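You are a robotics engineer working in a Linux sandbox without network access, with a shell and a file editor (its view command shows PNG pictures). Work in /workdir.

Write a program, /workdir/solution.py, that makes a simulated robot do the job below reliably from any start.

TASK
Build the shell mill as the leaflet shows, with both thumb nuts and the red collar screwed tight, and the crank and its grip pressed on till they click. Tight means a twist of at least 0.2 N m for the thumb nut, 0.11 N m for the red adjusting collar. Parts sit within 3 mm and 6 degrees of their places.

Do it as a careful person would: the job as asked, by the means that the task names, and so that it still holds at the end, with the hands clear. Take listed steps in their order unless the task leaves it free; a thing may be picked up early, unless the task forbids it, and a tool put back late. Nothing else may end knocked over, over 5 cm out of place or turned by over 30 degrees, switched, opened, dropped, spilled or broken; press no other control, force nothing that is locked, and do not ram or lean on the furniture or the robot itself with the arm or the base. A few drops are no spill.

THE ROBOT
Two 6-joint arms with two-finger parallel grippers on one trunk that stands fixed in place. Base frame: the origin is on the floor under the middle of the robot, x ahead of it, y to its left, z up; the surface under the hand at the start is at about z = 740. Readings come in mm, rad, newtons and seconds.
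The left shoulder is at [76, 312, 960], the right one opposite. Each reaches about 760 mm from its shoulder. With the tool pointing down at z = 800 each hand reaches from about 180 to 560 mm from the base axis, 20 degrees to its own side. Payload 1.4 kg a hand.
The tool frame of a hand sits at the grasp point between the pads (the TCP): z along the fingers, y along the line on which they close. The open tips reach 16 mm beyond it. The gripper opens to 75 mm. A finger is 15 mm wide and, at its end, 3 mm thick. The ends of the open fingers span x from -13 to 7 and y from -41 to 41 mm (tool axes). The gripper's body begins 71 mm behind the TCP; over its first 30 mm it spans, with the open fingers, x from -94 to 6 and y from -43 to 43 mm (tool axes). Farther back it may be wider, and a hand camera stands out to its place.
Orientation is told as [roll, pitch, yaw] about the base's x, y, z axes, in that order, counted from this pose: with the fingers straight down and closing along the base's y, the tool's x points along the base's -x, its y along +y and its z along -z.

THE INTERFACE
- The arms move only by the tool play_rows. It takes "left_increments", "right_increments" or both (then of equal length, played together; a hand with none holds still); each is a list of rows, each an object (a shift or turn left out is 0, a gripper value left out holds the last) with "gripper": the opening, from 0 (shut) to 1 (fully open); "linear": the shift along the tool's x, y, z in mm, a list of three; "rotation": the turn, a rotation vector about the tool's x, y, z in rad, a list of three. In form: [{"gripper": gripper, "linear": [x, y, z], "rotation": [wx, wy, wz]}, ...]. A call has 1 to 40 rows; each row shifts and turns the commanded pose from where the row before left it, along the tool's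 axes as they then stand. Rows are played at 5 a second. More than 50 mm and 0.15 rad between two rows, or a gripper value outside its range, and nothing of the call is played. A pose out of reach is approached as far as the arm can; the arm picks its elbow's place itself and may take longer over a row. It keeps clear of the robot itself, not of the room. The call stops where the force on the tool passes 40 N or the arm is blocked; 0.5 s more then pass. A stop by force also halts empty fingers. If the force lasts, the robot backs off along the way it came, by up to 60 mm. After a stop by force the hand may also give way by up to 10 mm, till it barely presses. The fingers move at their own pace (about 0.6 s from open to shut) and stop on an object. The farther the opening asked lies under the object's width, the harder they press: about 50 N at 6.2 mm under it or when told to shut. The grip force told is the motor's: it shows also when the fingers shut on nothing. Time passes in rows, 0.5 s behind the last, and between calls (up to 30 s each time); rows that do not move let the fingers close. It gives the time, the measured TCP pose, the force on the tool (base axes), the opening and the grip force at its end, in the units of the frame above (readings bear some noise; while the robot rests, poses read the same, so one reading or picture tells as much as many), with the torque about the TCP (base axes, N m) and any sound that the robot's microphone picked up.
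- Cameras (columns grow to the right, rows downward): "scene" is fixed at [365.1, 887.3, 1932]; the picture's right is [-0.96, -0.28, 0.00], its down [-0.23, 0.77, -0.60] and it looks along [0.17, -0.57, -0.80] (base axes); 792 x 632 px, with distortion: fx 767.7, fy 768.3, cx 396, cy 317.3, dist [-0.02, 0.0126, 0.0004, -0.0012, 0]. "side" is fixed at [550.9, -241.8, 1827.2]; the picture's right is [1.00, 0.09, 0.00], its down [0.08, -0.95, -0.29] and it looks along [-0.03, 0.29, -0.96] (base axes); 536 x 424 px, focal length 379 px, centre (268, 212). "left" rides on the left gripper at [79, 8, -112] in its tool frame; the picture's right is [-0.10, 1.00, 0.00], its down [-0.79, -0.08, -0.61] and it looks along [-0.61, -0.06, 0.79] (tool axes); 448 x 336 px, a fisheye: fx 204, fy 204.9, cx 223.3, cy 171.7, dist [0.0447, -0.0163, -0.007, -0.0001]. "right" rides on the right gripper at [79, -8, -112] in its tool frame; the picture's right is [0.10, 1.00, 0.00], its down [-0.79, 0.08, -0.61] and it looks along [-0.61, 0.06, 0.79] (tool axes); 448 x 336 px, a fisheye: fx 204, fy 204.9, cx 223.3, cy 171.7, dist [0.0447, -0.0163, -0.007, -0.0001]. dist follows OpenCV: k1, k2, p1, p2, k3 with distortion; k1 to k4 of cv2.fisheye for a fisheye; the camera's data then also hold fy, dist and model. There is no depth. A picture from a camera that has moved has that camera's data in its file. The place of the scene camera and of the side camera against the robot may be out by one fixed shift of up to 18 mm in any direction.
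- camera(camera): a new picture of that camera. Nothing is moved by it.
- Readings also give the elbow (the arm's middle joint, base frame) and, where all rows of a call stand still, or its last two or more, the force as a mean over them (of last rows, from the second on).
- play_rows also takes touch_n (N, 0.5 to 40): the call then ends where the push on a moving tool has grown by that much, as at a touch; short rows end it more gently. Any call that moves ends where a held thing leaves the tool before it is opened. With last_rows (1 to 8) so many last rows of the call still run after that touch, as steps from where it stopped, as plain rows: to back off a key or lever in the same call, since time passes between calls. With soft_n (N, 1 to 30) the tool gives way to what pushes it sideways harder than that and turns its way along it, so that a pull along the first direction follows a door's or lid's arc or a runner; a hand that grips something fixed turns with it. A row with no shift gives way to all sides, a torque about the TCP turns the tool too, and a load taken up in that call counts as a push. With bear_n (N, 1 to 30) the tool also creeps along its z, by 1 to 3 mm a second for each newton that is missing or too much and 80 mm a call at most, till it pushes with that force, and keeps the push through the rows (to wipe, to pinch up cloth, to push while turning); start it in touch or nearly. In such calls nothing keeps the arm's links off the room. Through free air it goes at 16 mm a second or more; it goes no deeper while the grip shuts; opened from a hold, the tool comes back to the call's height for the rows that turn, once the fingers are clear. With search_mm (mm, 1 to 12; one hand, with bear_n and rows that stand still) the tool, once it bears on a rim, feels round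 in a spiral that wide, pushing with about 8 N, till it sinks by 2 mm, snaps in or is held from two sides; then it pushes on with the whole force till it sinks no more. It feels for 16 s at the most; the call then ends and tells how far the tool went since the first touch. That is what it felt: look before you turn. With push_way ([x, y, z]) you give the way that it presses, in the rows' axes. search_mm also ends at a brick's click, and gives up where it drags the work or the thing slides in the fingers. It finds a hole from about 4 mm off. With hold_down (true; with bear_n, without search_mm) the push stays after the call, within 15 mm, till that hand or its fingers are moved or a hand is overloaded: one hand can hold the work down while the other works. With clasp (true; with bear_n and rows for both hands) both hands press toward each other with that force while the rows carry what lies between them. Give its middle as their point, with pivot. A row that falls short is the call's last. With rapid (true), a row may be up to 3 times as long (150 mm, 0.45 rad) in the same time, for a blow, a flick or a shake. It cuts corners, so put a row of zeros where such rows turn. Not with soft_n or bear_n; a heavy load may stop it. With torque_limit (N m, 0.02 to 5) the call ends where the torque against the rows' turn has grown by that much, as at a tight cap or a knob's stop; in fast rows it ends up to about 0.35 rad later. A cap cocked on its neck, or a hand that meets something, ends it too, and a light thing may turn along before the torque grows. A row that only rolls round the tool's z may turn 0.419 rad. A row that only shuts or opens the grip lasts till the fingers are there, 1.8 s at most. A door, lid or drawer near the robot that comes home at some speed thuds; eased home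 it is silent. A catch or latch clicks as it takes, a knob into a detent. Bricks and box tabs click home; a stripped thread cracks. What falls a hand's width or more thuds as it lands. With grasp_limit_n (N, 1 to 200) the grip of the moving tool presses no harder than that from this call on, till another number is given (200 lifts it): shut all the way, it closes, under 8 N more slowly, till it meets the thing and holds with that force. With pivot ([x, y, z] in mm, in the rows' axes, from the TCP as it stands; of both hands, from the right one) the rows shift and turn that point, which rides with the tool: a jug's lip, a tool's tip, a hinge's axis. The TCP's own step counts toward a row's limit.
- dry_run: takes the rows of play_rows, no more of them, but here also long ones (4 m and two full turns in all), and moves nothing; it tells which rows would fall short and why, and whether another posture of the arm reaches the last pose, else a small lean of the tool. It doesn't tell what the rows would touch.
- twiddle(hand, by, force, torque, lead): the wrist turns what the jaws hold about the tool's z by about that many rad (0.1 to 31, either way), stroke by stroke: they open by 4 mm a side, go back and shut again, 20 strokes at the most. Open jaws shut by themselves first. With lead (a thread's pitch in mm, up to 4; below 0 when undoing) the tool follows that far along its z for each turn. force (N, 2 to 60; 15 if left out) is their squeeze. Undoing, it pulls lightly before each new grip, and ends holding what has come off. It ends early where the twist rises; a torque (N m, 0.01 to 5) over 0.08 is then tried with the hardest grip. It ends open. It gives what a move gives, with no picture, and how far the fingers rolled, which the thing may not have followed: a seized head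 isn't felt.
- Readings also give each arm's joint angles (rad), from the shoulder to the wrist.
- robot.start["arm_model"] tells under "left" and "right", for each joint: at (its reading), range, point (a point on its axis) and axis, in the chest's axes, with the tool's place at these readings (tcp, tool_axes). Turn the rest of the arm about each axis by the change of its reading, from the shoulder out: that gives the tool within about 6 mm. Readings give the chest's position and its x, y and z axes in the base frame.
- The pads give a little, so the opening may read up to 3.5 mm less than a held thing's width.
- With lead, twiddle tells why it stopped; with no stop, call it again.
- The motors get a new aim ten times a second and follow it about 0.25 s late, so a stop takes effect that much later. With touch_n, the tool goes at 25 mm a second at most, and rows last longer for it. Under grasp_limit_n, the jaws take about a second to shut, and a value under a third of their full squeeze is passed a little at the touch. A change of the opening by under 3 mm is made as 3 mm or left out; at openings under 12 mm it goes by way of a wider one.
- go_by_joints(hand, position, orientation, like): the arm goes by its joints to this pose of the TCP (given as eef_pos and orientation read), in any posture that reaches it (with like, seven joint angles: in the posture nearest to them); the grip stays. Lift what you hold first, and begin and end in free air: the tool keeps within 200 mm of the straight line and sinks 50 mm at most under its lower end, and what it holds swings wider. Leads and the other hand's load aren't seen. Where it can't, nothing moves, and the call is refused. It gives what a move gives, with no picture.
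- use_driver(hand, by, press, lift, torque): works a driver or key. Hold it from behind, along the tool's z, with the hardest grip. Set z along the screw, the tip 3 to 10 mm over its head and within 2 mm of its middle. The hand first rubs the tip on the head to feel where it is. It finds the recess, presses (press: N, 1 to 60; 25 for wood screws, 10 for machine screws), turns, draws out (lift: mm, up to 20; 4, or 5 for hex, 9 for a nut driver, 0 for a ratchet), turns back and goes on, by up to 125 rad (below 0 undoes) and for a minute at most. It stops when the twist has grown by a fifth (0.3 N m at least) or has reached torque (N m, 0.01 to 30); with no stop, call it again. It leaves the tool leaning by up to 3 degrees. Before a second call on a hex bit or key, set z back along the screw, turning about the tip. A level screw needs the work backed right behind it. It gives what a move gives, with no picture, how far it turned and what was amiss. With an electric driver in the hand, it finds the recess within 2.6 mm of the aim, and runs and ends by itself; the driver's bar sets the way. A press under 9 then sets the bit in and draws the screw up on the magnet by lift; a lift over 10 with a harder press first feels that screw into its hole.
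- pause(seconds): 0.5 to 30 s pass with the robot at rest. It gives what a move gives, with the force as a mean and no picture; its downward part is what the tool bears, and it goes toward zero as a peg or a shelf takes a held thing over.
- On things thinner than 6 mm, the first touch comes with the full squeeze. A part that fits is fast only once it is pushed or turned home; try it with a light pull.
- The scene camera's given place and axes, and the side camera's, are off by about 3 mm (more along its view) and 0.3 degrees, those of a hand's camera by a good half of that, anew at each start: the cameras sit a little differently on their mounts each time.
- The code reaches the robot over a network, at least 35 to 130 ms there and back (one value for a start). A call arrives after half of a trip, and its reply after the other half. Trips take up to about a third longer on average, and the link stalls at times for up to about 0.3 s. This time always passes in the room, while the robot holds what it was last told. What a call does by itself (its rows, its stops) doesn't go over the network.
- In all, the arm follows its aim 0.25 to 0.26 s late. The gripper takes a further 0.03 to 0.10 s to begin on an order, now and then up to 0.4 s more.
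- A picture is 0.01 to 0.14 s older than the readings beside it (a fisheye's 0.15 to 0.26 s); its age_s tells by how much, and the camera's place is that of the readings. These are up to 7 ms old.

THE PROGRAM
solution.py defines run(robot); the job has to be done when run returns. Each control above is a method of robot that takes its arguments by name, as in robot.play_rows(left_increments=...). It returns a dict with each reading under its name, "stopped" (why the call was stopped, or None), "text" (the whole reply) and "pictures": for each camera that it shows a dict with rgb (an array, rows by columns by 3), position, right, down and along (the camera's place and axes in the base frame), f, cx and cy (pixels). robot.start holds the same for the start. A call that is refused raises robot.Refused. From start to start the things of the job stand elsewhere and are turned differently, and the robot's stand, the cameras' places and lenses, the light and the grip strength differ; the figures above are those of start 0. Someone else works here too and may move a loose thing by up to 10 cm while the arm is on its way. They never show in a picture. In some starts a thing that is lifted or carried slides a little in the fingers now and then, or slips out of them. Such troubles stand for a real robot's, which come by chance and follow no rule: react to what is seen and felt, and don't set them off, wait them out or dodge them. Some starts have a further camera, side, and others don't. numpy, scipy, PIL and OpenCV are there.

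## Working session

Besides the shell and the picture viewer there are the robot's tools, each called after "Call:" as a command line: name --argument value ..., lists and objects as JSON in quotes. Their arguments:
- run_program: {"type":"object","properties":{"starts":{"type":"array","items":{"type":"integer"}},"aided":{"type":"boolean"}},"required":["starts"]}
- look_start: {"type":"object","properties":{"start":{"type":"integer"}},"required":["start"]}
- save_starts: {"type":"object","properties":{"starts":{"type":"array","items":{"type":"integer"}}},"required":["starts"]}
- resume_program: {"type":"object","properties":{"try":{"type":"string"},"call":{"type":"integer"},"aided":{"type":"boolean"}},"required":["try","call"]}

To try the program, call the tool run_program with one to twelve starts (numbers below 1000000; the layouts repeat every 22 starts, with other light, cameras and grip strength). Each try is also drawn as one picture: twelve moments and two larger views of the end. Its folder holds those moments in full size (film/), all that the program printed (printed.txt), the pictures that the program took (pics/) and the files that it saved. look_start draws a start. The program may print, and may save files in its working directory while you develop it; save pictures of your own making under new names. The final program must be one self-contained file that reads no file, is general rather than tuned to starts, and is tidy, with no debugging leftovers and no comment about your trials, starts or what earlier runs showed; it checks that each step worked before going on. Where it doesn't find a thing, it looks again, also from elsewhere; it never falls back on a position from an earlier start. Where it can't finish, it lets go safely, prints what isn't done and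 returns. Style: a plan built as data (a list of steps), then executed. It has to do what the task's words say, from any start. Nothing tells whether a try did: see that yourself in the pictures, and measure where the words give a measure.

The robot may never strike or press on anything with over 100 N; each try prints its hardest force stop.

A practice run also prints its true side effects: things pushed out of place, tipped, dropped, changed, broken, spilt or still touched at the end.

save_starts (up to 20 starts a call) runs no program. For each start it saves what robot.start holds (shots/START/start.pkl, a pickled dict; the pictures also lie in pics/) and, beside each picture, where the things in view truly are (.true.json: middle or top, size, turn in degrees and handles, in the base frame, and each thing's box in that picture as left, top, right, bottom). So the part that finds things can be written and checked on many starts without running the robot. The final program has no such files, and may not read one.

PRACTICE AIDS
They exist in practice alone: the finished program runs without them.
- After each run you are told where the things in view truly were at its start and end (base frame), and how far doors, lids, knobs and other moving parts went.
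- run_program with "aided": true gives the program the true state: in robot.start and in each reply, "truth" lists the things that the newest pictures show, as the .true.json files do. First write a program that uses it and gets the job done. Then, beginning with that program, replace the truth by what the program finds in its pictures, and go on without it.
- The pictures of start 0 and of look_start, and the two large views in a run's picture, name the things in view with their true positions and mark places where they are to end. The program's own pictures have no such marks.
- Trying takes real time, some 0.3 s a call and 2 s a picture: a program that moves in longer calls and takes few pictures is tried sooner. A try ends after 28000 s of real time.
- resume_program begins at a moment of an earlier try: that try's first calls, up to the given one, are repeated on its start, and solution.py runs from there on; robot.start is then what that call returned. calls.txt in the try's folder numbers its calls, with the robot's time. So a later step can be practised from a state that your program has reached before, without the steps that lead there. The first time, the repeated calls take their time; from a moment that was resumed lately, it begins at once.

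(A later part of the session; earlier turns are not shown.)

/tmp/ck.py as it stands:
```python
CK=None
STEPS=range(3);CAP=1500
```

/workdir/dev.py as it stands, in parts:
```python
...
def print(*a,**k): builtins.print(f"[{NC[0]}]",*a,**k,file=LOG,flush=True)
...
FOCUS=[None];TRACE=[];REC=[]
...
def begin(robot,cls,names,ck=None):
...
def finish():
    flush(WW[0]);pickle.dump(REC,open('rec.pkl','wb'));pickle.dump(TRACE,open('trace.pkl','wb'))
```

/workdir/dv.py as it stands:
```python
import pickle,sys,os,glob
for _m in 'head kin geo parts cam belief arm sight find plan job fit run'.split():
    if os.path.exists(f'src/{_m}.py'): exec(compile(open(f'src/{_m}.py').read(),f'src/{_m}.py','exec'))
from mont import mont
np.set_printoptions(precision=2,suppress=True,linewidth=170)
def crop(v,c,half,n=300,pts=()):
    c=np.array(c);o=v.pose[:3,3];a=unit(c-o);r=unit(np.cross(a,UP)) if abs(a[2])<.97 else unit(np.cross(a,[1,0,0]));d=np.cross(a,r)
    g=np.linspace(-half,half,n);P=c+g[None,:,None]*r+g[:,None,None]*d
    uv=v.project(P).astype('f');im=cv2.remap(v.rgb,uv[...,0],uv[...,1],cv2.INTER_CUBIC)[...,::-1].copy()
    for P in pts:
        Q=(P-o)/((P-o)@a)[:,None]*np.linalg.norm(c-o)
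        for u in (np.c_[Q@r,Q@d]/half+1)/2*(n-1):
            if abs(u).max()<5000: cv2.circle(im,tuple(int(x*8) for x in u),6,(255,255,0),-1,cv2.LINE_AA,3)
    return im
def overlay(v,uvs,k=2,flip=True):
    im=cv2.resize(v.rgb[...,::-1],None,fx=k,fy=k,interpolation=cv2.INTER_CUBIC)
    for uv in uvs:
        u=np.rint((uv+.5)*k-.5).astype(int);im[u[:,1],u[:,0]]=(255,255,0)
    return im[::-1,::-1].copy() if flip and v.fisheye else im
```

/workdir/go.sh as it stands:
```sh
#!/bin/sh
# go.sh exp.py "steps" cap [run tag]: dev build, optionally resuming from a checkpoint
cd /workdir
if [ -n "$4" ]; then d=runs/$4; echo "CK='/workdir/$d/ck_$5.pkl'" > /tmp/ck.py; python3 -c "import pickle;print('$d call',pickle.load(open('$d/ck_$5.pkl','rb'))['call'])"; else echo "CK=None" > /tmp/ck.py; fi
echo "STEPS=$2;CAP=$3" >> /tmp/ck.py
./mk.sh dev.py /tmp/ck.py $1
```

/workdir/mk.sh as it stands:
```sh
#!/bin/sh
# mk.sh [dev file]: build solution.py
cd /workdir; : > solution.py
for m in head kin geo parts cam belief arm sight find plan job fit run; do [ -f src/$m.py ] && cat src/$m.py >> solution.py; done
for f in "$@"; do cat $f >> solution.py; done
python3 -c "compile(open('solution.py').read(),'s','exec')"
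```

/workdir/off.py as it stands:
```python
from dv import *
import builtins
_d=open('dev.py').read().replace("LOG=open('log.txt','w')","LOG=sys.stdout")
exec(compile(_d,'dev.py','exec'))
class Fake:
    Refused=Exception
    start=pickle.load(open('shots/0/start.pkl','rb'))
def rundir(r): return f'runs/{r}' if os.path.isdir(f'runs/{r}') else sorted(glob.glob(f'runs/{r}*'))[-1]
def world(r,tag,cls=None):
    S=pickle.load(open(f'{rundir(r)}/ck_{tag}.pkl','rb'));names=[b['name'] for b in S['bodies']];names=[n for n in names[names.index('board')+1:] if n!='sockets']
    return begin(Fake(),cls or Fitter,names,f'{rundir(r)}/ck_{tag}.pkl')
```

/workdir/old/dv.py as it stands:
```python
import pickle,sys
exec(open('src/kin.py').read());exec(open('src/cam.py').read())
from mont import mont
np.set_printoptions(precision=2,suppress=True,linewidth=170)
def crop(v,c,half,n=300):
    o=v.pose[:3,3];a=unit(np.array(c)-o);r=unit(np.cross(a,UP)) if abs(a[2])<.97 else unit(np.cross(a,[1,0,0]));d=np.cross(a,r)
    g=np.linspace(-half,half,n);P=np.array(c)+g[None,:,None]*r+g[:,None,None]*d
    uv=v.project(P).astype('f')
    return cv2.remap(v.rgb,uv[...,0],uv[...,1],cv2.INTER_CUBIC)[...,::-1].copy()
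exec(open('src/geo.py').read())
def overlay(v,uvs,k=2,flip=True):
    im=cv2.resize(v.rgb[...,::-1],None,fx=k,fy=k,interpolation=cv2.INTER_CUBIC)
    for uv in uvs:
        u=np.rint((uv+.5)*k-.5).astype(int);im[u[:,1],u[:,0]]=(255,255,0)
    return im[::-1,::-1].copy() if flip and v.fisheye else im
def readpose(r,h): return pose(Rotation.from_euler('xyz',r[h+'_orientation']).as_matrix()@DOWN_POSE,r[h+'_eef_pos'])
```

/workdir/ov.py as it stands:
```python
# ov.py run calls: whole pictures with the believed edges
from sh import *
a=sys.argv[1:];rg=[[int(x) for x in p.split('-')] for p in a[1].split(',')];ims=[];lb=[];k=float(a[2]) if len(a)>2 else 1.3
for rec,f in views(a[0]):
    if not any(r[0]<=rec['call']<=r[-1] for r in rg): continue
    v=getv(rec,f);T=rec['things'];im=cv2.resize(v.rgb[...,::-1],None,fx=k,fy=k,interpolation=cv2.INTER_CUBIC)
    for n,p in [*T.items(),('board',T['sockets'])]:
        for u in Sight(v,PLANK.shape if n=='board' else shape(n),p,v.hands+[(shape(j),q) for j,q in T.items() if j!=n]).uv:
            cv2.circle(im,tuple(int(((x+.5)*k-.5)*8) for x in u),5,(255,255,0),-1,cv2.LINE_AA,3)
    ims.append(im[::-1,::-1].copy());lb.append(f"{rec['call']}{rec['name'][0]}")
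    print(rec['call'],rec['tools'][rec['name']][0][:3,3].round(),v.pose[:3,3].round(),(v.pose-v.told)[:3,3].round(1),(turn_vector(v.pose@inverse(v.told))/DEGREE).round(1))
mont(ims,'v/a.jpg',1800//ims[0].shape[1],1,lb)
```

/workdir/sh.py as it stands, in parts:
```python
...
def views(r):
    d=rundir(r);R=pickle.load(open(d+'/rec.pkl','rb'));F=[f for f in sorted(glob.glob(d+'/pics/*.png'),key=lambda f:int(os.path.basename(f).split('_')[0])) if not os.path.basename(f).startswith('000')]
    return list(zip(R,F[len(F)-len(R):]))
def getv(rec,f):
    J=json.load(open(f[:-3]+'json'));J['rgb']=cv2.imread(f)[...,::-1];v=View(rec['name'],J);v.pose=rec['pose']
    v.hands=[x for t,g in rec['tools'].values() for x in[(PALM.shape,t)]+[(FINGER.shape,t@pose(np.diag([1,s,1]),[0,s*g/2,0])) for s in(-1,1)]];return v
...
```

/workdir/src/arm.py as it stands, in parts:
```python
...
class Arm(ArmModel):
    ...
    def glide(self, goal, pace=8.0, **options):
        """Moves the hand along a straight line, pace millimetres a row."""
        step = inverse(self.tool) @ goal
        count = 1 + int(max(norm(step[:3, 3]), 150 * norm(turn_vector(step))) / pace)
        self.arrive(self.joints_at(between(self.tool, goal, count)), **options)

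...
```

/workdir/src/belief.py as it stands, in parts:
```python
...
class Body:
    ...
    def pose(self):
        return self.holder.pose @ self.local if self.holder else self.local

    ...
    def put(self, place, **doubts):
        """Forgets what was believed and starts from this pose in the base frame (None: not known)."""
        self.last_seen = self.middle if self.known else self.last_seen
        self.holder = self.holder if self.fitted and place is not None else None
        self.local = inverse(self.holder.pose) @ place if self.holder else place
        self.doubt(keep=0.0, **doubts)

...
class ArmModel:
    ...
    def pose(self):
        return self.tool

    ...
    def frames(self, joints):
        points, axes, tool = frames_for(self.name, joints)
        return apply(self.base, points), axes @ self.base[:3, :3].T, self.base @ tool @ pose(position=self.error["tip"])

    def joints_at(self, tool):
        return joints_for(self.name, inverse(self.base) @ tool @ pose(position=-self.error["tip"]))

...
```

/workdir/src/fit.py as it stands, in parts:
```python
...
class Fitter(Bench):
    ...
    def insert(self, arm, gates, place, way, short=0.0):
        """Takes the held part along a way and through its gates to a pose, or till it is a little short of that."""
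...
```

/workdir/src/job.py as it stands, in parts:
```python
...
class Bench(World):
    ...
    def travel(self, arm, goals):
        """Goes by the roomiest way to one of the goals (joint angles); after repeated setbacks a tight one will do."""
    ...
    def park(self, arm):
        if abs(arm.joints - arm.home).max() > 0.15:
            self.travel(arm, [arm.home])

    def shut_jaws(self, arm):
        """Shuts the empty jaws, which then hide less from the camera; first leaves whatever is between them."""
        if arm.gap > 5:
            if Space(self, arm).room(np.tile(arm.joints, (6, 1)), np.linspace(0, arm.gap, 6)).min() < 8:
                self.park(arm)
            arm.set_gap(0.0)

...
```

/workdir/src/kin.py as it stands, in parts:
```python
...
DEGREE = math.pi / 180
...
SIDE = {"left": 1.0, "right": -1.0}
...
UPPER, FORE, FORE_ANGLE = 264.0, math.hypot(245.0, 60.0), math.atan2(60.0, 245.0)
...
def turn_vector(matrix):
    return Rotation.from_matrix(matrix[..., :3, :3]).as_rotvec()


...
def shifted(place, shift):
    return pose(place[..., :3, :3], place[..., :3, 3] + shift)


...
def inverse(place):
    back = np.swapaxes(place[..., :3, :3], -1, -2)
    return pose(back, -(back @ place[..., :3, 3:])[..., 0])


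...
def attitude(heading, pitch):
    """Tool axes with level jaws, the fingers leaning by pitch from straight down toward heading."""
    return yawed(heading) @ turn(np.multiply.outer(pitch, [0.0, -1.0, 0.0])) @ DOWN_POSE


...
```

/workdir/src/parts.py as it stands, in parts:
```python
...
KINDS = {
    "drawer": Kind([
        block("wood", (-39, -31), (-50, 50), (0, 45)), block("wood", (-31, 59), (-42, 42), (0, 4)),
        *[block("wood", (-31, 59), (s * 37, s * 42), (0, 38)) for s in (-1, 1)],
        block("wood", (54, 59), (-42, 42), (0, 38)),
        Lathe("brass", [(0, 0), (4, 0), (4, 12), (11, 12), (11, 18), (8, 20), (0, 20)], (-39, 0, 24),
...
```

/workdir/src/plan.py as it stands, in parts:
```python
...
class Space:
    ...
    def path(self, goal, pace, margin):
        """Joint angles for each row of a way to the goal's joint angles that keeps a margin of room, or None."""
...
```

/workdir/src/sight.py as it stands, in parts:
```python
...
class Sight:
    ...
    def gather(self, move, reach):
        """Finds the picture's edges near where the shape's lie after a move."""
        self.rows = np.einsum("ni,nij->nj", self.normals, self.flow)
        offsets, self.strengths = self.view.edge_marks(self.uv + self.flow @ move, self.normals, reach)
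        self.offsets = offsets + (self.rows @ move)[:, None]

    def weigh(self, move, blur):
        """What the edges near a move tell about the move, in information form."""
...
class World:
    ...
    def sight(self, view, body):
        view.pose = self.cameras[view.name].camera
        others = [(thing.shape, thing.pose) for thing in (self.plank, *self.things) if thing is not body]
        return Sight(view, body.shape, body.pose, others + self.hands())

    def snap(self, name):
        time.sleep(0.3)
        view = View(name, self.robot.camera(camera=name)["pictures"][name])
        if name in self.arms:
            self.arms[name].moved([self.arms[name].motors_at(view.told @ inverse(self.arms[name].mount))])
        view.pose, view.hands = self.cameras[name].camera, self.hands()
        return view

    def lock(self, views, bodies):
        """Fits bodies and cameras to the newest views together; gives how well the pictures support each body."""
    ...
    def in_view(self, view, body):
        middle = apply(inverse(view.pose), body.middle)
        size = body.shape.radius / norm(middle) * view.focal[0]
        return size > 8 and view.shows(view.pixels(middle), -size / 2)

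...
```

```bash
cd /workdir && cat > exp11.py <<'E'
NAMES=[k for k in KINDS if k!='nut']+['left nut','right nut']
def trouble_log(w): pass
def run(robot):
    w=begin(robot,Fitter,NAMES,CK);arm=w.arms['left'];FOCUS[0]='foot'
    try:
        w.shut_jaws(arm);w.park(w.arms['right'])
        G=arm.frames(np.array([0.18,1.29,0.6,0.81,1.75,0.34]))[2]
        w.travel(arm,[arm.joints_at(shifted(G,np.array([-40,15,40.])))])
        for d in ((-40,15,40),(-40,15,5),(-25,15,5),(-15,15,5),(-8,15,5),(0,15,5),(0,0,5),(-8,0,5),(-15,0,5),(-25,10,5),(-25,10,100),(0,10,100),(10,10,100),(0,10,180)):
            try: arm.glide(shifted(G,np.array(d,float)),pace=4,free=False)
            except Setback as e: print(e)
            v=w.snap('left');r=arm.reply
            s=w.sight(v,w.sockets);s.gather(np.zeros(6),4.);s.weigh(np.zeros(6),2.)
            print(d,arm.motors,r['left_joint angles'],r['left_wrist_force'],r['left_wrist_torque'],round(s.support,2))
            if d==(0,0,5): w.snap('scene');w.snap('right');'side' in w.cameras and w.snap('side')
    except Exception: print('CRASH',traceback.format_exc()[-900:])
    finish()
E
./go.sh exp11.py "[]" 3500 043_start1009 2
```

```text
runs/043_start1009 call 129
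```

Call:
resume_program --try "043_start1009" --call 129 --aided true

```text
start 1009: the program ran to its end; ended at 289 s after 30 calls; force stops 0; side effects: none; picture: runs/044_start1009/film.png
truly, at the start (base frame, mm): meal drawer middle [550.0, -180.0, 771.0], turned -90.0 degrees; brass foot bush middle [625.0, 151.0, 759.0], turned 38.0 degrees; mill spindle middle [580.0, 145.0, 822.0], turned -90.0 degrees; orange sweeper middle [448.0, -150.0, 755.0], turned 7.0 degrees; cone burr middle [308.0, 233.0, 757.0], turned -24.0 degrees; feed worm middle [355.0, -424.0, 761.0], turned 11.0 degrees; burr housing middle [622.0, 400.0, 765.0], turned 83.0 degrees; ring burr middle [337.0, -241.0, 762.0], turned 138.0 degrees; green hopper middle [593.0, -301.0, 769.0], turned -172.0 degrees; finger guard middle [358.0, 340.0, 756.0], turned 61.0 degrees; mill bridge middle [479.0, 253.0, 759.0], turned 0.0 degrees; white top bush middle [404.0, 45.0, 760.0], turned -60.0 degrees; burr brush middle [540.0, 370.0, 794.0], turned -90.0 degrees; thumb nut middle [349.0, 159.0, 756.0], turned -159.0 degrees; thumb nut middle [509.0, 130.0, 756.0], turned -101.0 degrees; red adjusting collar middle [409.0, 417.0, 760.0], turned -117.0 degrees
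truly, at the end (base frame, mm): meal drawer middle [534.0, 0.0, 779.0], turned -90.0 degrees; brass foot bush middle [625.0, 151.0, 759.0], turned 38.0 degrees; mill spindle middle [580.0, 145.0, 822.0], turned -90.0 degrees; orange sweeper middle [448.0, -150.0, 755.0], turned 7.0 degrees; cone burr middle [308.0, 233.0, 757.0], turned -24.0 degrees; feed worm middle [355.0, -424.0, 761.0], turned 11.0 degrees; burr housing middle [622.0, 400.0, 765.0], turned 83.0 degrees; ring burr middle [337.0, -241.0, 762.0], turned 138.0 degrees; green hopper middle [593.0, -301.0, 769.0], turned -172.0 degrees; finger guard middle [358.0, 340.0, 756.0], turned 61.0 degrees; mill bridge middle [479.0, 253.0, 759.0], turned 0.0 degrees; white top bush middle [341.0, 80.0, 760.0], turned -63.0 degrees; burr brush middle [540.0, 370.0, 794.0], turned -90.0 degrees; thumb nut middle [355.0, 104.0, 756.0], turned -158.0 degrees; thumb nut middle [509.0, 130.0, 756.0], turned -101.0 degrees; red adjusting collar middle [409.0, 417.0, 760.0], turned -117.0 degrees
```

```bash
cd /workdir && cat runs/044_start1009/log.txt | cut -c1-200; python3 ov.py 044_start1009 130-200 0.8
```

```text
[133] (-40, 15, 40) [0.17 0.96 1.07 0.58 1.78 0.32] [0.173, 0.956, 0.0, 1.072, 0.574, 1.778, 0.321] [11.5, -3.0, -0.6] [0.05, 0.09, 0.07] 0.79
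[135] (-40, 15, 5) [0.17 1.01 1.12 0.48 1.78 0.32] [0.173, 1.005, 0.0, 1.121, 0.482, 1.782, 0.325] [1.5, 0.7, 2.4] [-0.02, 0.12, -0.03] 0.8
[137] (-25, 15, 5) [0.16 1.08 0.99 0.54 1.78 0.32] [0.164, 1.077, 0.0, 0.988, 0.543, 1.777, 0.316] [-12.5, 2.8, 1.0] [0.01, -0.16, 0.04] 0.68
[139] (-15, 15, 5) [0.16 1.13 0.87 0.6  1.78 0.32] [0.166, 1.134, 0.0, 0.874, 0.599, 1.778, 0.316] [-16.7, 3.4, 1.2] [-0.04, -0.2, -0.01] 0.48
[141] (-8, 15, 5) [0.16 1.18 0.79 0.64 1.78 0.32] [0.162, 1.18, 0.0, 0.784, 0.641, 1.777, 0.316] [-10.5, 0.5, -0.6] [0.0, -0.13, 0.03] 0.36
[143] (0, 15, 5) [0.16 1.25 0.64 0.71 1.78 0.32] [0.161, 1.251, 0.0, 0.644, 0.709, 1.777, 0.316] [-11.5, 1.5, 1.0] [0.01, -0.15, 0.08] 0.21
[145] (0, 0, 5) [0.19 1.27 0.6  0.73 1.79 0.34] [0.192, 1.271, 0.0, 0.606, 0.731, 1.789, 0.339] [-17.3, 3.5, 1.0] [-0.08, -0.13, -0.14] 0.06
[150] (-8, 0, 5) [0.19 1.2  0.73 0.67 1.79 0.34] [0.194, 1.199, 0.0, 0.728, 0.67, 1.787, 0.337] [13.5, -2.7, 0.7] [-0.01, 0.1, -0.06] 0.18
[152] (-15, 0, 5) [0.19 1.15 0.83 0.62 1.79 0.34] [0.195, 1.154, 0.0, 0.831, 0.623, 1.789, 0.339] [10.2, -1.2, -0.9] [0.04, 0.13, -0.07] 0.39
[154] (-25, 10, 5) [0.17 1.09 0.97 0.55 1.78 0.33] [0.175, 1.089, 0.0, 0.967, 0.553, 1.78, 0.33] [10.8, -2.9, -0.7] [0.06, 0.1, 0.07] 0.5
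[156] (-25, 10, 100) [0.18 1.04 0.69 0.88 1.78 0.33] [0.18, 1.035, 0.0, 0.691, 0.881, 1.784, 0.326] [-12.9, 3.3, -2.9] [-0.04, -0.11, 0.02] 0.6
[156] the left hand can't reach that far
[157] (0, 10, 100) [0.18 1.04 0.69 0.88 1.78 0.33] [0.18, 1.035, 0.0, 0.691, 0.881, 1.784, 0.326] [-12.9, 3.3, -2.9] [-0.04, -0.11, 0.02] 0.62
[157] the left hand can't reach that far
[158] (10, 10, 100) [0.18 1.04 0.69 0.88 1.78 0.33] [0.18, 1.035, 0.0, 0.691, 0.881, 1.784, 0.326] [-12.9, 3.3, -2.9] [-0.04, -0.11, 0.02] 0.61
[158] the left hand can't reach that far
[159] (0, 10, 180) [0.18 1.04 0.69 0.88 1.78 0.33] [0.18, 1.035, 0.0, 0.691, 0.881, 1.784, 0.326] [-12.9, 3.3, -2.9] [-0.04, -0.11, 0.02] 0.62
133 [630. 241. 819.] [509. 223. 881.] [11.1 18.9 -0.9] [-1.1  5.  -0.3]
135 [629. 241. 785.] [509. 223. 846.] [11.1 18.2 -0.9] [-1.1  5.  -0.4]
137 [644. 242. 783.] [523. 225. 845.] [11.1 17.7 -1. ] [-1.1  5.  -0.4]
139 [654. 241. 784.] [533. 223. 846.] [11.  17.9 -1.1] [-1.1  5.  -0.4]
141 [661. 241. 784.] [540. 223. 845.] [10.9 18.  -1.2] [-1.1  5.  -0.4]
143 [670. 241. 783.] [549. 223. 845.] [11.  18.3 -1.3] [-1.1  5.  -0.4]
145 [669. 225. 783.] [549. 208. 845.] [11.4 20.6 -1.2] [-1.   5.1 -0.2]Traceback (most recent call last):
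  File "/workdir/ov.py", line 11, in <module>
    print(rec['call'],rec['tools'][rec['name']][0][:3,3].round(),v.pose[:3,3].round(),(v.pose-v.told)[:3,3].round(1),(turn_vector(v.pose@inverse(v.told))/DEGREE).round(1))
                      ~~~~~~~~~~~~^^^^^^^^^^^^^
KeyError: 'scene'
```

View /workdir/v/a.jpg

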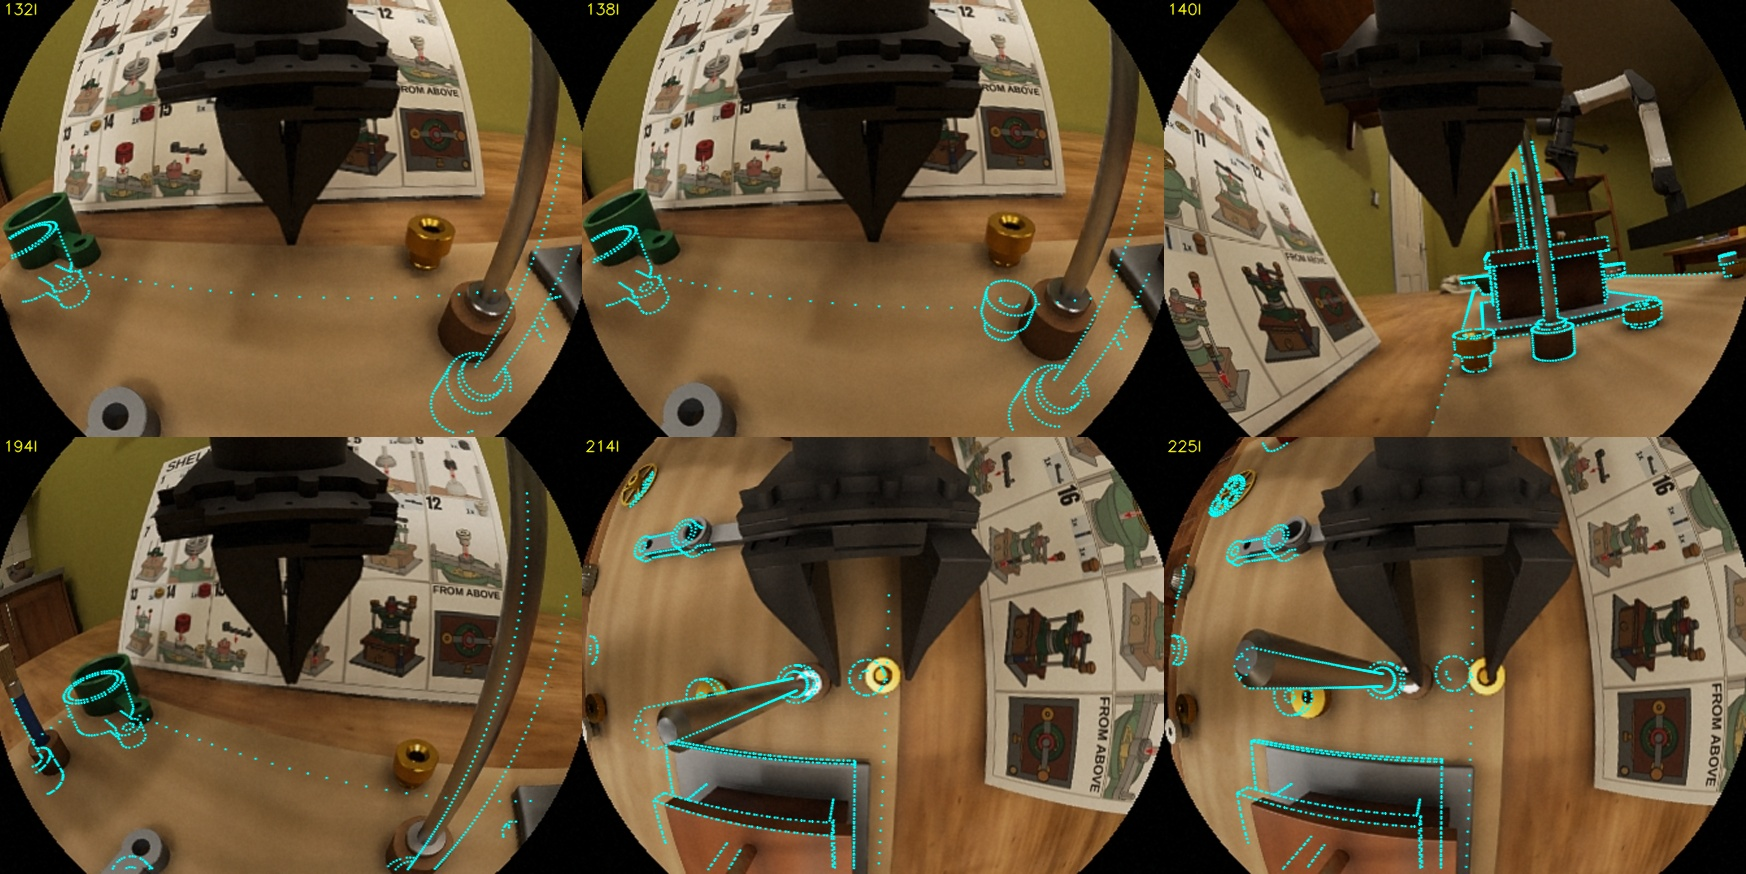

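```bash
cd /workdir && sed -i "s/^    print(rec\['call'\],rec\['tools'\].*//" ov.py && cat > /tmp/m.py <<'E'
import sys;sys.path.insert(0,'/workdir')
from sh import *
import off
np.set_printoptions(precision=3,suppress=True,linewidth=200)
w=off.world('043_start1009','2');arm=w.arms['left']
D=pose()
for rec,f in views('044_start1009'):
    if rec['name']!='left': continue
    v=getv(rec,f);T=rec['things'];P0=v.pose.copy()
    cam=w.cameras['scene'];v.name='scene';w.hands=lambda:v.hands
    P=P0@D
    for k in (1,.5,.3):
        cam.put(P,tilt=2*k,yaw=1*k,level=5*k,height=5*k)
        sup=w.lock([v],[w.plank]+[b for b in w.things if w.in_view(v,b)]);P=cam.pose
    D=inverse(P0)@P
    tool=P@inverse(P0)@rec['tools']['left'][0]
    print(rec['call'],(P-P0)[:3,3].round(1),(turn_vector(P@inverse(P0))/DEGREE).round(1),'dq',(arm.joints_at(tool)-arm.joints_at(rec['tools']['left'][0])),'q',arm.joints_at(rec['tools']['left'][0])[1:4],[round(float(s),1) for s in sup.values()])
print({k:v for k,v in arm.error.items()})
E
python3 /tmp/m.py;python3 ov.py 044_start1009 135,139,143,145,147,156 1.3
```

```text
133 [ 0.1 -2.1 -1.2] [0.2 0.3 0.2] dq [ 0.004  0.009 -0.011  0.009  0.006  0.006] q [0.964 1.071 0.658] [0.4, 0.7, 0.8, 0.7, 0.7, 0.8, 0.9]
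135 [ 0.3 -2.2  0.7] [0.3 0.1 0.3] dq [ 0.004  0.004 -0.01   0.01   0.008  0.006] q [1.012 1.121 0.562] [0.4, 0.8, 0.6, 0.7, 0.7, 0.0]
137 [ 0.  -2.9  0.1] [0.3 0.1 0.3] dq [ 0.006  0.004 -0.008  0.007  0.009  0.007] q [1.084 0.987 0.625] [0.4, 0.7, 0.6, 0.8, 0.7, 0.0]
139 [-1.  -2.7 -0. ] [0.3 0.  0.2] dq [ 0.006 -0.002  0.004  0.001  0.008  0.007] q [1.141 0.873 0.681] [0.5, 0.6, 0.6, 0.7, 0.8]
141 [-1.8 -2.5  0.1] [ 0.2 -0.1  0.2] dq [ 0.005 -0.01   0.019 -0.008  0.008  0.006] q [1.186 0.785 0.722] [0.5, 0.6, 0.6, 0.7, 0.8]
143 [-5.5 -2.  -0. ] [0.3 0.  0.1] dq [ 0.006 -0.042  0.084 -0.04   0.007  0.005] q [1.26  0.641 0.792] [0.3, 0.5, 0.6, 0.7, 0.8]
145 [-6.7 -0.3 -0.6] [ 0.1 -0.2  0. ] dq [ 0.003 -0.062  0.126 -0.065  0.004  0.003] q [1.278 0.604 0.813] [0.6, 0.6, 0.6, 0.8, 0.8]
150 [-3.5 -1.2 -1.7] [ 0.2 -0.   0.1] dq [ 0.004 -0.022  0.051 -0.027  0.005  0.003] q [1.206 0.729 0.751] [0.6, 0.6, 0.7, 0.7, 0.8]
152 [-2.2 -0.3 -1.3] [-0.   0.1  0.1] dq [ 0.001 -0.01   0.026 -0.013  0.001  0.002] q [1.161 0.832 0.706] [0.6, 0.6, 0.6, 0.7, 0.8]
154 [-0.7 -2.8 -1.4] [0.3 0.1 0.3] dq [0.006 0.003 0.    0.    0.009 0.008] q [1.094 0.97  0.634] [0.6, 0.6, 0.6, 0.7, 0.8, 0.0]
156 [-3.3 -1.7 -0.7] [ 0.2 -0.1  0. ] dq [ 0.005 -0.026  0.051 -0.026  0.005  0.004] q [1.04  0.694 0.961] [0.5, 0.7, 0.7, 0.8, 0.8, 0.7, 0.8]
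157 [-3.4 -1.6 -0.8] [ 0.2 -0.1  0. ] dq [ 0.005 -0.027  0.053 -0.027  0.005  0.003] q [1.04  0.695 0.961] [0.5, 0.7, 0.7, 0.8, 0.8, 0.7, 0.7]
158 [-3.5 -1.6 -0.8] [ 0.2 -0.1  0. ] dq [ 0.005 -0.028  0.055 -0.028  0.005  0.003] q [1.04  0.695 0.96 ] [0.5, 0.7, 0.7, 0.8, 0.8, 0.7, 0.8]
159 [-3.5 -1.6 -0.8] [ 0.2 -0.1  0. ] dq [ 0.005 -0.029  0.057 -0.03   0.005  0.003] q [1.04  0.695 0.96 ] [0.5, 0.7, 0.7, 0.8, 0.8, 0.7, 0.7]
{'offset': array([-0.009, -0.002, -0.002,  0.078, -0.035,  0.004]), 'gain': array([-0.001, -0.001, -0.001,  0.001, -0.   , -0.003]), 'sag': array([0.   , 0.001, 0.   , 0.006, 0.006, 0.   ]), 'lash': array([0.003, 0.   , 0.   , 0.   , 0.001, 0.   ]), 'play': array([-0.   ,  0.   , -0.   , -0.   ,  0.001, -0.   ]), 'stand': array([24.407, 16.385, -4.58 ]), 'lean': array([-0.003, -0.007]), 'tip': array([0.109, 0.481, 0.242]), 'lens turn': array([0.002, 0.001, 0.002]), 'lens shift': array([-1.936, -0.539,  0.81 ])}
```

View /workdir/v/a.jpg

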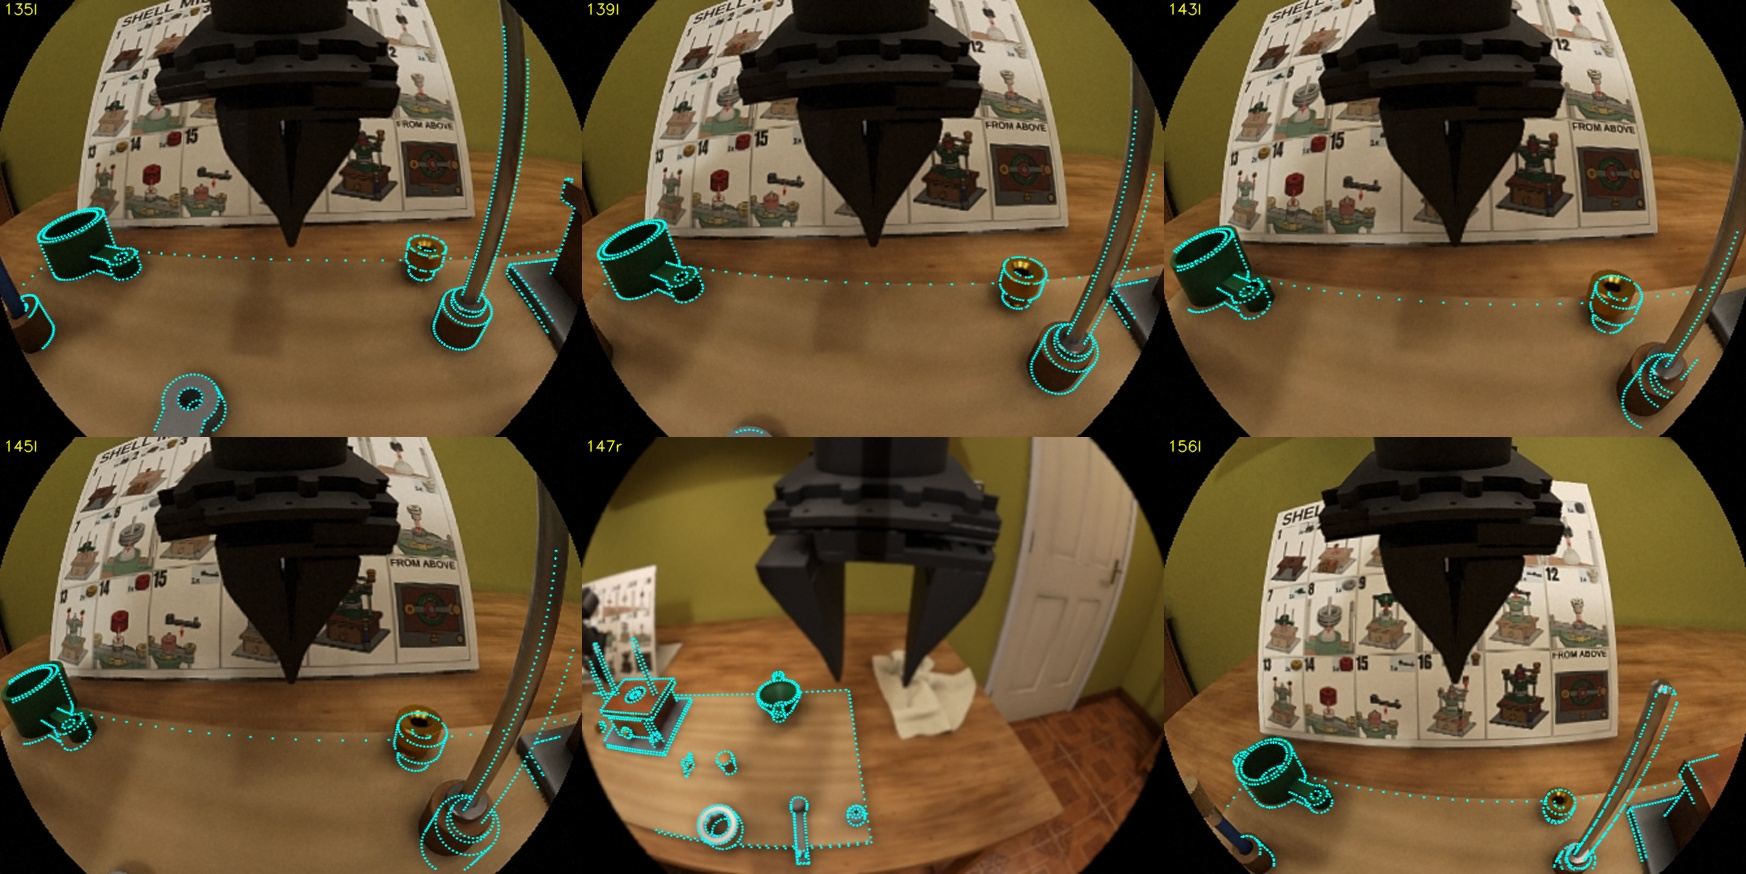

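```bash
cd /workdir && cat > /tmp/m.py <<'E'
import sys;sys.path.insert(0,'/workdir')
from off import *
R=[]
for d in sorted(glob.glob('runs/036_*')+glob.glob('runs/038_*')+glob.glob('runs/043_*')):
    w=world(d[5:],'2');m=w.plank.pose[:3,3];g=m-[555,round(m[1]/50)*50,749]
    for h,a in w.arms.items():
        R.append([*a.error['offset'],*(a.error['stand']-g),SIDE[h]])
    builtins.print(d[5:],g.round(),np.array(R[-2])[[3,6]]*[240,1],np.array(R[-1])[[3,6]]*[240,1])
R=np.array(R)
for cols in ([3],[1,2,3,4]):
    A=np.c_[R[:,cols],np.ones(len(R))];c=np.linalg.lstsq(A,R[:,6],rcond=None)[0];print(c,(A@c-R[:,6]).std())
E
python3 /tmp/m.py
```

```text
036_start23 [-48.   9.   0.] [-9.8 39.7] [ 4.35 53.94]
036_start24 [-2. 20.  0.] [3.08 3.99] [-12.51 -14.  ]
036_start28 [ 0. 12.  0.] [-11.34 -12.64] [-2.84 -3.73]
036_start29 [-13.  10.   0.] [-1.24 -3.03] [-8.6  -6.07]
036_start30 [-52. -10.   0.] [29.13 72.51] [ 8.32 59.1 ]
036_start35 [ 4. -8.  0.] [-9.78 -9.63] [1.74 3.4 ]
036_start36 [-46.  -1.   0.] [-2.2  49.66] [-13.77  32.74]
036_start37 [ -8. -14.   0.] [19.43 20.41] [1.53 1.3 ]
036_start38 [-58. -10.   0.] [12.81 65.4 ] [ 5.82 53.07]
036_start39 [-12.  -2.   0.] [7.62 8.39] [11.36 12.13]
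038_start44 [-2. 10.  0.] [-26.07 -24.99] [10.43  8.59]
038_start47 [ 1. -1.  0.] [-10.7 -10.2] [14.81  9.88]
038_start48 [ 12. -16.   0.] [11.12  8.09] [-2.25 -0.74]
038_start49 [ -2. -14.   0.] [2.1 1.9] [-6.56 -8.41]
038_start53 [-54. -14.   0.] [ 8.73 56.68] [-1.01 48.77]
038_start54 [-38. -18.   0.] [ 9.83 59.3 ] [ 2.71 52.95]
038_start55 [-56.  -2.   0.] [ 1.2  55.95] [-3.46 46.87]
038_start56 [  4. -18.   0.] [-1.57 -1.17] [-3.75 -3.59]
038_start62 [-8.  1.  0.] [9.33 5.55] [-10.46  -8.8 ]
038_start63 [  9. -10.   0.] [18.72 12.72] [2.71 7.  ]
038_start64 [-60. -24.   0.] [ 0.65 50.21] [-12.9   37.45]
038_start65 [-16. -24.   0.] [-0.26  3.04] [-4.41 -4.92]
043_start1003 [  4. -21.   0.] [-9.93 -9.55] [ 0.49 -0.3 ]
043_start1009 [ 8. 14.  0.] [18.5  16.78] [3.25 4.79]
043_start1011 [-0. 10.  0.] [-0.62  0.6 ] [-5.63 -5.65]
[230] [278.91  15.59] 23.285996966942196
[230] [1413.85  192.4   250.42  -40.06   10.23] 22.439805340512677
```

```bash
cd /workdir && cat > exp11.py <<'E'
NAMES=[k for k in KINDS if k!='nut']+['left nut','right nut']
def trouble_log(w): pass
def run(robot):
    w=begin(robot,Fitter,NAMES,CK);arm=w.arms['left'];FOCUS[0]='foot'
    try:
        w.shut_jaws(arm);w.park(w.arms['right'])
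        G=shifted(pose(attitude(-0.7,0.3),(0,w.mill.pose[1,3]+230,930)),np.outer(np.arange(400,750,.5),[1,0,0]))
        Q=arm.joints_at(G);e=np.nan_to_num(Q[:,2]-FORE_ANGLE)
        for k,want in enumerate((1.6,1.3,1.1,.9,.8,.7,.6,.5,.4,.3,.5,.7,1.1)):
            i=abs(e-want).argmin()
            try: arm.glide(G[i],pace=5,free=False) if k else w.travel(arm,[Q[i]])
            except Setback as x: print(x)
            v=w.snap('left');r=arm.reply
            print(want,arm.motors,r['left_wrist_force'])
    except Exception: print('CRASH',traceback.format_exc()[-900:])
    finish()
E
./go.sh exp11.py "[]" 3500 038_start44 0
cat > st.py <<'E'
from sh import *
import off
np.set_printoptions(precision=3,suppress=True,linewidth=200)
w=off.world(sys.argv[1],sys.argv[2]);arm=w.arms['left']
D=pose()
for rec,f in views(sys.argv[3]):
    if rec['name']!='left': continue
    v=getv(rec,f);T=rec['things'];P0=v.pose.copy()
    cam=w.cameras['scene'];v.name='scene';w.hands=lambda:v.hands
    P=P0@D
    for k in (1,.5,.3):
        cam.put(P,tilt=2*k,yaw=1*k,level=7*k,height=5*k)
        sup=w.lock([v],[w.plank]+[b for b in w.things if w.in_view(v,b)]);P=cam.pose
    D=inverse(P0)@P
    tool=P@inverse(P0)@rec['tools']['left'][0]
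    print(rec['call'],(P-P0)[:3,3].round(1),(turn_vector(P@inverse(P0))/DEGREE).round(1),'dq',(arm.joints_at(tool)-arm.joints_at(rec['tools']['left'][0]))[1:4],'e',round(arm.joints_at(rec['tools']['left'][0])[2]-FORE_ANGLE,2),round(np.mean(list(sup.values())),2))
E
```

```text
runs/038_start44 call 45
```

Call:
resume_program --try "038_start44" --call 45 --aided true

```text
start 44: the program ran to its end; ended at 97 s after 26 calls; force stops 0; side effects: none; picture: runs/045_start44/film.png
truly, at the start (base frame, mm): meal drawer middle [550.0, -130.0, 771.0], turned -90.0 degrees; brass foot bush middle [332.0, -1.0, 759.0], turned -8.0 degrees; mill spindle middle [580.0, 195.0, 822.0], turned -90.0 degrees; orange sweeper middle [342.0, -148.0, 755.0], turned 129.0 degrees; cone burr middle [452.0, 273.0, 761.0], turned 81.0 degrees; feed worm middle [347.0, -246.0, 761.0], turned 78.0 degrees; burr housing middle [590.0, 310.0, 765.0], turned -90.0 degrees; ring burr middle [415.0, -260.0, 762.0], turned -90.0 degrees; green hopper middle [549.0, -320.0, 769.0], turned -5.0 degrees; finger guard middle [465.0, 354.0, 756.0], turned 121.0 degrees; mill bridge middle [619.0, 468.0, 759.0], turned -82.0 degrees; white top bush middle [543.0, 197.0, 760.0], turned 46.0 degrees; burr brush middle [540.0, 420.0, 794.0], turned -90.0 degrees; thumb nut middle [386.0, 66.0, 756.0], turned 133.0 degrees; thumb nut middle [351.0, 212.0, 756.0], turned 139.0 degrees; red adjusting collar middle [363.0, 410.0, 760.0], turned -59.0 degrees
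truly, at the end (base frame, mm): meal drawer middle [550.0, -130.0, 771.0], turned -90.0 degrees; brass foot bush middle [332.0, -1.0, 759.0], turned -8.0 degrees; mill spindle middle [580.0, 195.0, 822.0], turned -90.0 degrees; orange sweeper middle [342.0, -148.0, 755.0], turned 129.0 degrees; cone burr middle [452.0, 273.0, 761.0], turned 81.0 degrees; feed worm middle [347.0, -246.0, 761.0], turned 78.0 degrees; burr housing middle [590.0, 310.0, 765.0], turned -90.0 degrees; ring burr middle [415.0, -260.0, 762.0], turned -90.0 degrees; green hopper middle [549.0, -320.0, 769.0], turned -5.0 degrees; finger guard middle [465.0, 354.0, 756.0], turned 121.0 degrees; mill bridge middle [619.0, 468.0, 759.0], turned -82.0 degrees; white top bush middle [543.0, 197.0, 760.0], turned 46.0 degrees; burr brush middle [540.0, 420.0, 794.0], turned -90.0 degrees; thumb nut middle [386.0, 66.0, 756.0], turned 133.0 degrees; thumb nut middle [351.0, 212.0, 756.0], turned 139.0 degrees; red adjusting collar middle [363.0, 410.0, 760.0], turned -59.0 degrees
```

```bash
cd /workdir && cat runs/045_start44/log.txt | cut -c1-160; python3 st.py 038_start44 0 045_start44
```

```text
[47] 1.6 [ 0.04  0.29  1.69  1.02  1.36 -0.65] [5.6, -0.6, 0.2]
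[49] 1.3 [ 0.04  0.39  1.55  1.07  1.37 -0.65] [-5.6, -0.2, -1.4]
[51] 1.1 [ 0.04  0.52  1.35  1.14  1.37 -0.66] [-5.5, -1.3, -1.3]
[53] 0.9 [ 0.03  0.65  1.16  1.21  1.37 -0.66] [-7.1, -0.9, -2.3]
[55] 0.8 [ 0.03  0.71  1.06  1.25  1.37 -0.66] [-7.2, -0.6, -1.5]
[57] 0.7 [ 0.03  0.77  0.96  1.29  1.37 -0.66] [-8.4, -0.8, -3.3]
[59] 0.6 [ 0.03  0.82  0.86  1.33  1.36 -0.66] [-8.0, -0.4, -1.8]
[61] 0.5 [ 0.03  0.88  0.75  1.38  1.36 -0.66] [-4.4, 0.1, -0.8]
[63] 0.4 [ 0.03  0.94  0.63  1.44  1.37 -0.66] [4.1, -0.8, 3.6]
[65] 0.3 [ 0.03  0.99  0.54  1.49  1.36 -0.66] [4.5, -0.1, 3.5]
[67] 0.5 [ 0.03  0.86  0.78  1.35  1.36 -0.66] [-12.0, 0.3, -4.6]
[69] 0.7 [ 0.04  0.77  0.97  1.28  1.36 -0.66] [-0.2, 0.4, -0.8]
[71] 1.1 [ 0.04  0.53  1.34  1.15  1.36 -0.66] [6.5, 0.2, 1.5]
47 [ 2.9 -0.8  0.8] [-0.1  0.3 -0. ] dq [ 0.013 -0.02   0.011] e 1.45 0.65
49 [ 2.1 -0.9  0.8] [-0.1  0.2 -0. ] dq [ 0.01  -0.016  0.009] e 1.31 0.63
51 [ 1.9 -0.8  0.8] [ 0.   0.1 -0.1] dq [ 0.008 -0.016  0.008] e 1.11 0.65
53 [ 1.6 -0.8  0.4] [-0.  -0.  -0.1] dq [ 0.007 -0.014  0.006] e 0.91 0.63
55 [ 1.4 -1.   0.3] [ 0. -0. -0.] dq [ 0.007 -0.012  0.005] e 0.81 0.64
57 [ 0.7 -1.3  0.5] [ 0.  -0.  -0.1] dq [ 0.003 -0.008  0.004] e 0.72 0.63
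59 [-0.4 -1.1  0.1] [ 0.1 -0.1 -0. ] dq [-0.003  0.006 -0.004] e 0.62 0.62
61 [-1.7 -1.1 -0.7] [ 0.  -0.1 -0. ] dq [-0.016  0.031 -0.017] e 0.51 0.62
63 [-3.7 -1.4 -1.6] [ 0.  -0.1 -0.1] dq [-0.039  0.078 -0.042] e 0.39 0.63
65 [-7.9 -1.  -3.2] [ 0.  -0.1 -0.1] dq [-0.088  0.177 -0.091] e 0.3 0.62
67 [-12.4  -0.8 -14. ] [ 0.2  3.8 -0.1] dq [-0.03   0.125 -0.03 ] e 0.54 0.62
69 [ 0.8 -0.9  0.8] [ 0.1  0.1 -0. ] dq [ 0.006 -0.012  0.008] e 0.73 0.64
71 [ 2.1 -0.4  1.1] [0.  0.1 0. ] dq [ 0.01  -0.019  0.011] e 1.09 0.65
```

```bash
cd /workdir && sed -i 's/enumerate((1.6,1.3,1.1,.9,.8,.7,.6,.5,.4,.3,.5,.7,1.1))/enumerate((1.3,.9,.7,.6,.5,.4,.3,.5,.7,1.3,.55,1.3,.45,1.3,.35))/; s/pace=5,free/pace=5 if k<9 else 35,free/' exp11.py && ./go.sh exp11.py "[]" 3500 038_start56 0
```

```text
runs/038_start56 call 52
```

Call:
resume_program --try "038_start56" --call 52 --aided true

```text
start 56: the program ran to its end; ended at 145 s after 31 calls; force stops 0; side effects: none; picture: runs/046_start56/film.png
truly, at the start (base frame, mm): meal drawer middle [550.0, -180.0, 771.0], turned -90.0 degrees; brass foot bush middle [344.0, 84.0, 759.0], turned 153.0 degrees; mill spindle middle [580.0, 145.0, 822.0], turned -90.0 degrees; orange sweeper middle [657.0, -174.0, 749.0], turned -94.0 degrees; cone burr middle [454.0, 200.0, 761.0], turned 115.0 degrees; feed worm middle [508.0, -330.0, 761.0], turned 63.0 degrees; burr housing middle [590.0, 260.0, 765.0], turned -90.0 degrees; ring burr middle [349.0, -305.0, 762.0], turned -35.0 degrees; green hopper middle [628.0, -362.0, 769.0], turned -128.0 degrees; finger guard middle [363.0, 278.0, 756.0], turned -121.0 degrees; mill bridge middle [505.0, 260.0, 759.0], turned -90.0 degrees; white top bush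 middle [400.0, 89.0, 760.0], turned 176.0 degrees; burr brush middle [540.0, 370.0, 794.0], turned -90.0 degrees; thumb nut middle [375.0, 37.0, 756.0], turned 160.0 degrees; thumb nut middle [365.0, 190.0, 756.0], turned 65.0 degrees; red adjusting collar middle [422.0, 422.0, 760.0], turned -135.0 degrees
truly, at the end (base frame, mm): meal drawer middle [550.0, -180.0, 771.0], turned -90.0 degrees; brass foot bush middle [344.0, 84.0, 759.0], turned 153.0 degrees; mill spindle middle [580.0, 145.0, 822.0], turned -90.0 degrees; orange sweeper middle [657.0, -174.0, 749.0], turned -94.0 degrees; cone burr middle [454.0, 200.0, 761.0], turned 115.0 degrees; feed worm middle [508.0, -330.0, 761.0], turned 63.0 degrees; burr housing middle [590.0, 260.0, 765.0], turned -90.0 degrees; ring burr middle [349.0, -305.0, 762.0], turned -35.0 degrees; green hopper middle [628.0, -362.0, 769.0], turned -128.0 degrees; finger guard middle [363.0, 278.0, 756.0], turned -121.0 degrees; mill bridge middle [505.0, 260.0, 759.0], turned -90.0 degrees; white top bush middle [400.0, 89.0, 760.0], turned 176.0 degrees; burr brush middle [540.0, 370.0, 794.0], turned -90.0 degrees; thumb nut middle [375.0, 37.0, 756.0], turned 160.0 degrees; thumb nut middle [365.0, 190.0, 756.0], turned 65.0 degrees; red adjusting collar middle [422.0, 422.0, 760.0], turned -135.0 degrees
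```

```bash
cd /workdir && cat runs/046_start56/log.txt | cut -c1-160; python3 st.py 038_start56 0 046_start56
```

```text
[55] 1.3 [ 0.18  0.4   1.54  0.95  1.41 -0.53] [-7.8, 1.7, -2.9]
[57] 0.9 [ 0.14  0.67  1.13  1.1   1.41 -0.55] [-7.6, 0.6, -2.1]
[59] 0.7 [ 0.14  0.78  0.94  1.18  1.41 -0.55] [-8.7, 0.6, -2.6]
[61] 0.6 [ 0.14  0.84  0.83  1.22  1.41 -0.56] [-16.1, 1.4, -4.3]
[63] 0.5 [ 0.13  0.9   0.72  1.27  1.41 -0.56] [-9.1, 0.9, -2.1]
[65] 0.4 [ 0.13  0.96  0.61  1.32  1.41 -0.56] [-14.3, 1.6, -3.9]
[67] 0.3 [ 0.13  1.01  0.51  1.37  1.41 -0.56] [-9.2, 0.5, -1.8]
[69] 0.5 [ 0.14  0.91  0.7   1.29  1.41 -0.56] [9.6, -0.4, 1.6]
[71] 0.7 [ 0.15  0.8   0.91  1.2   1.41 -0.56] [10.7, -0.9, 1.7]
[73] 1.3 [ 0.17  0.41  1.52  0.96  1.42 -0.52] [6.9, -0.4, 0.9]
[75] 0.55 [ 0.13  0.87  0.77  1.25  1.41 -0.56] [-16.3, 0.5, -4.3]
[77] 1.3 [ 0.18  0.4   1.53  0.95  1.41 -0.52] [9.7, -1.2, 1.9]
[79] 0.45 [ 0.13  0.92  0.69  1.28  1.41 -0.56] [-14.0, 1.1, -3.6]
[81] 1.3 [ 0.17  0.4   1.53  0.96  1.42 -0.52] [6.9, -1.3, 2.4]
[83] 0.35 [ 0.13  0.98  0.57  1.34  1.41 -0.56] [-9.3, 0.8, -2.0]
55 [ 0.4 -0.   0.6] [-0.1  0.1 -0.1] dq [ 0.002 -0.005  0.005] e 1.31 0.63
57 [ 0.4 -0.   0.4] [-0.  0. -0.] dq [ 0.003 -0.006  0.004] e 0.89 0.66
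59 [0.4 0.1 0.1] [ 0.  0. -0.] dq [ 0.002 -0.004  0.003] e 0.7 0.63
61 [0.1 0.  0.3] [ 0. -0.  0.] dq [ 0.001 -0.002  0.002] e 0.59 0.59
63 [0.4 0.2 0.3] [0.  0.1 0. ] dq [ 0.005 -0.01   0.006] e 0.48 0.58
65 [ 0.5 -0.   0.3] [ 0.1  0.1 -0. ] dq [ 0.009 -0.017  0.01 ] e 0.37 0.62
67 [ 0.6 -0.   0.4] [ 0.1  0.1 -0. ] dq [ 0.013 -0.026  0.015] e 0.28 0.62
69 [ 0.2  0.3 -0.1] [ 0.1  0.1 -0. ] dq [ 0.003 -0.005  0.004] e 0.47 0.57
71 [ 0.1  0.6 -0.1] [-0.   0.1 -0.1] dq [ 0.002 -0.002  0.003] e 0.67 0.64
73 [ 0.1 -0.  -0.2] [-0.2  0.1 -0.1] dq [ 0.001 -0.001  0.001] e 1.29 0.63
75 [0.3 0.  0.2] [0. 0. 0.] dq [ 0.003 -0.006  0.004] e 0.54 0.58
77 [ 0.2  0.2 -0. ] [-0.2  0.1 -0. ] dq [ 0.001 -0.002  0.001] e 1.3 0.64
79 [ 0.3 -0.1  0.4] [ 0.  0. -0.] dq [ 0.004 -0.008  0.005] e 0.45 0.62
81 [ 0.1 -0.3 -0. ] [-0.2  0.1 -0.1] dq [ 0.001 -0.002  0.002] e 1.29 0.62
83 [0.4 0.4 0.2] [0.  0.1 0. ] dq [ 0.007 -0.015  0.009] e 0.33 0.61
```

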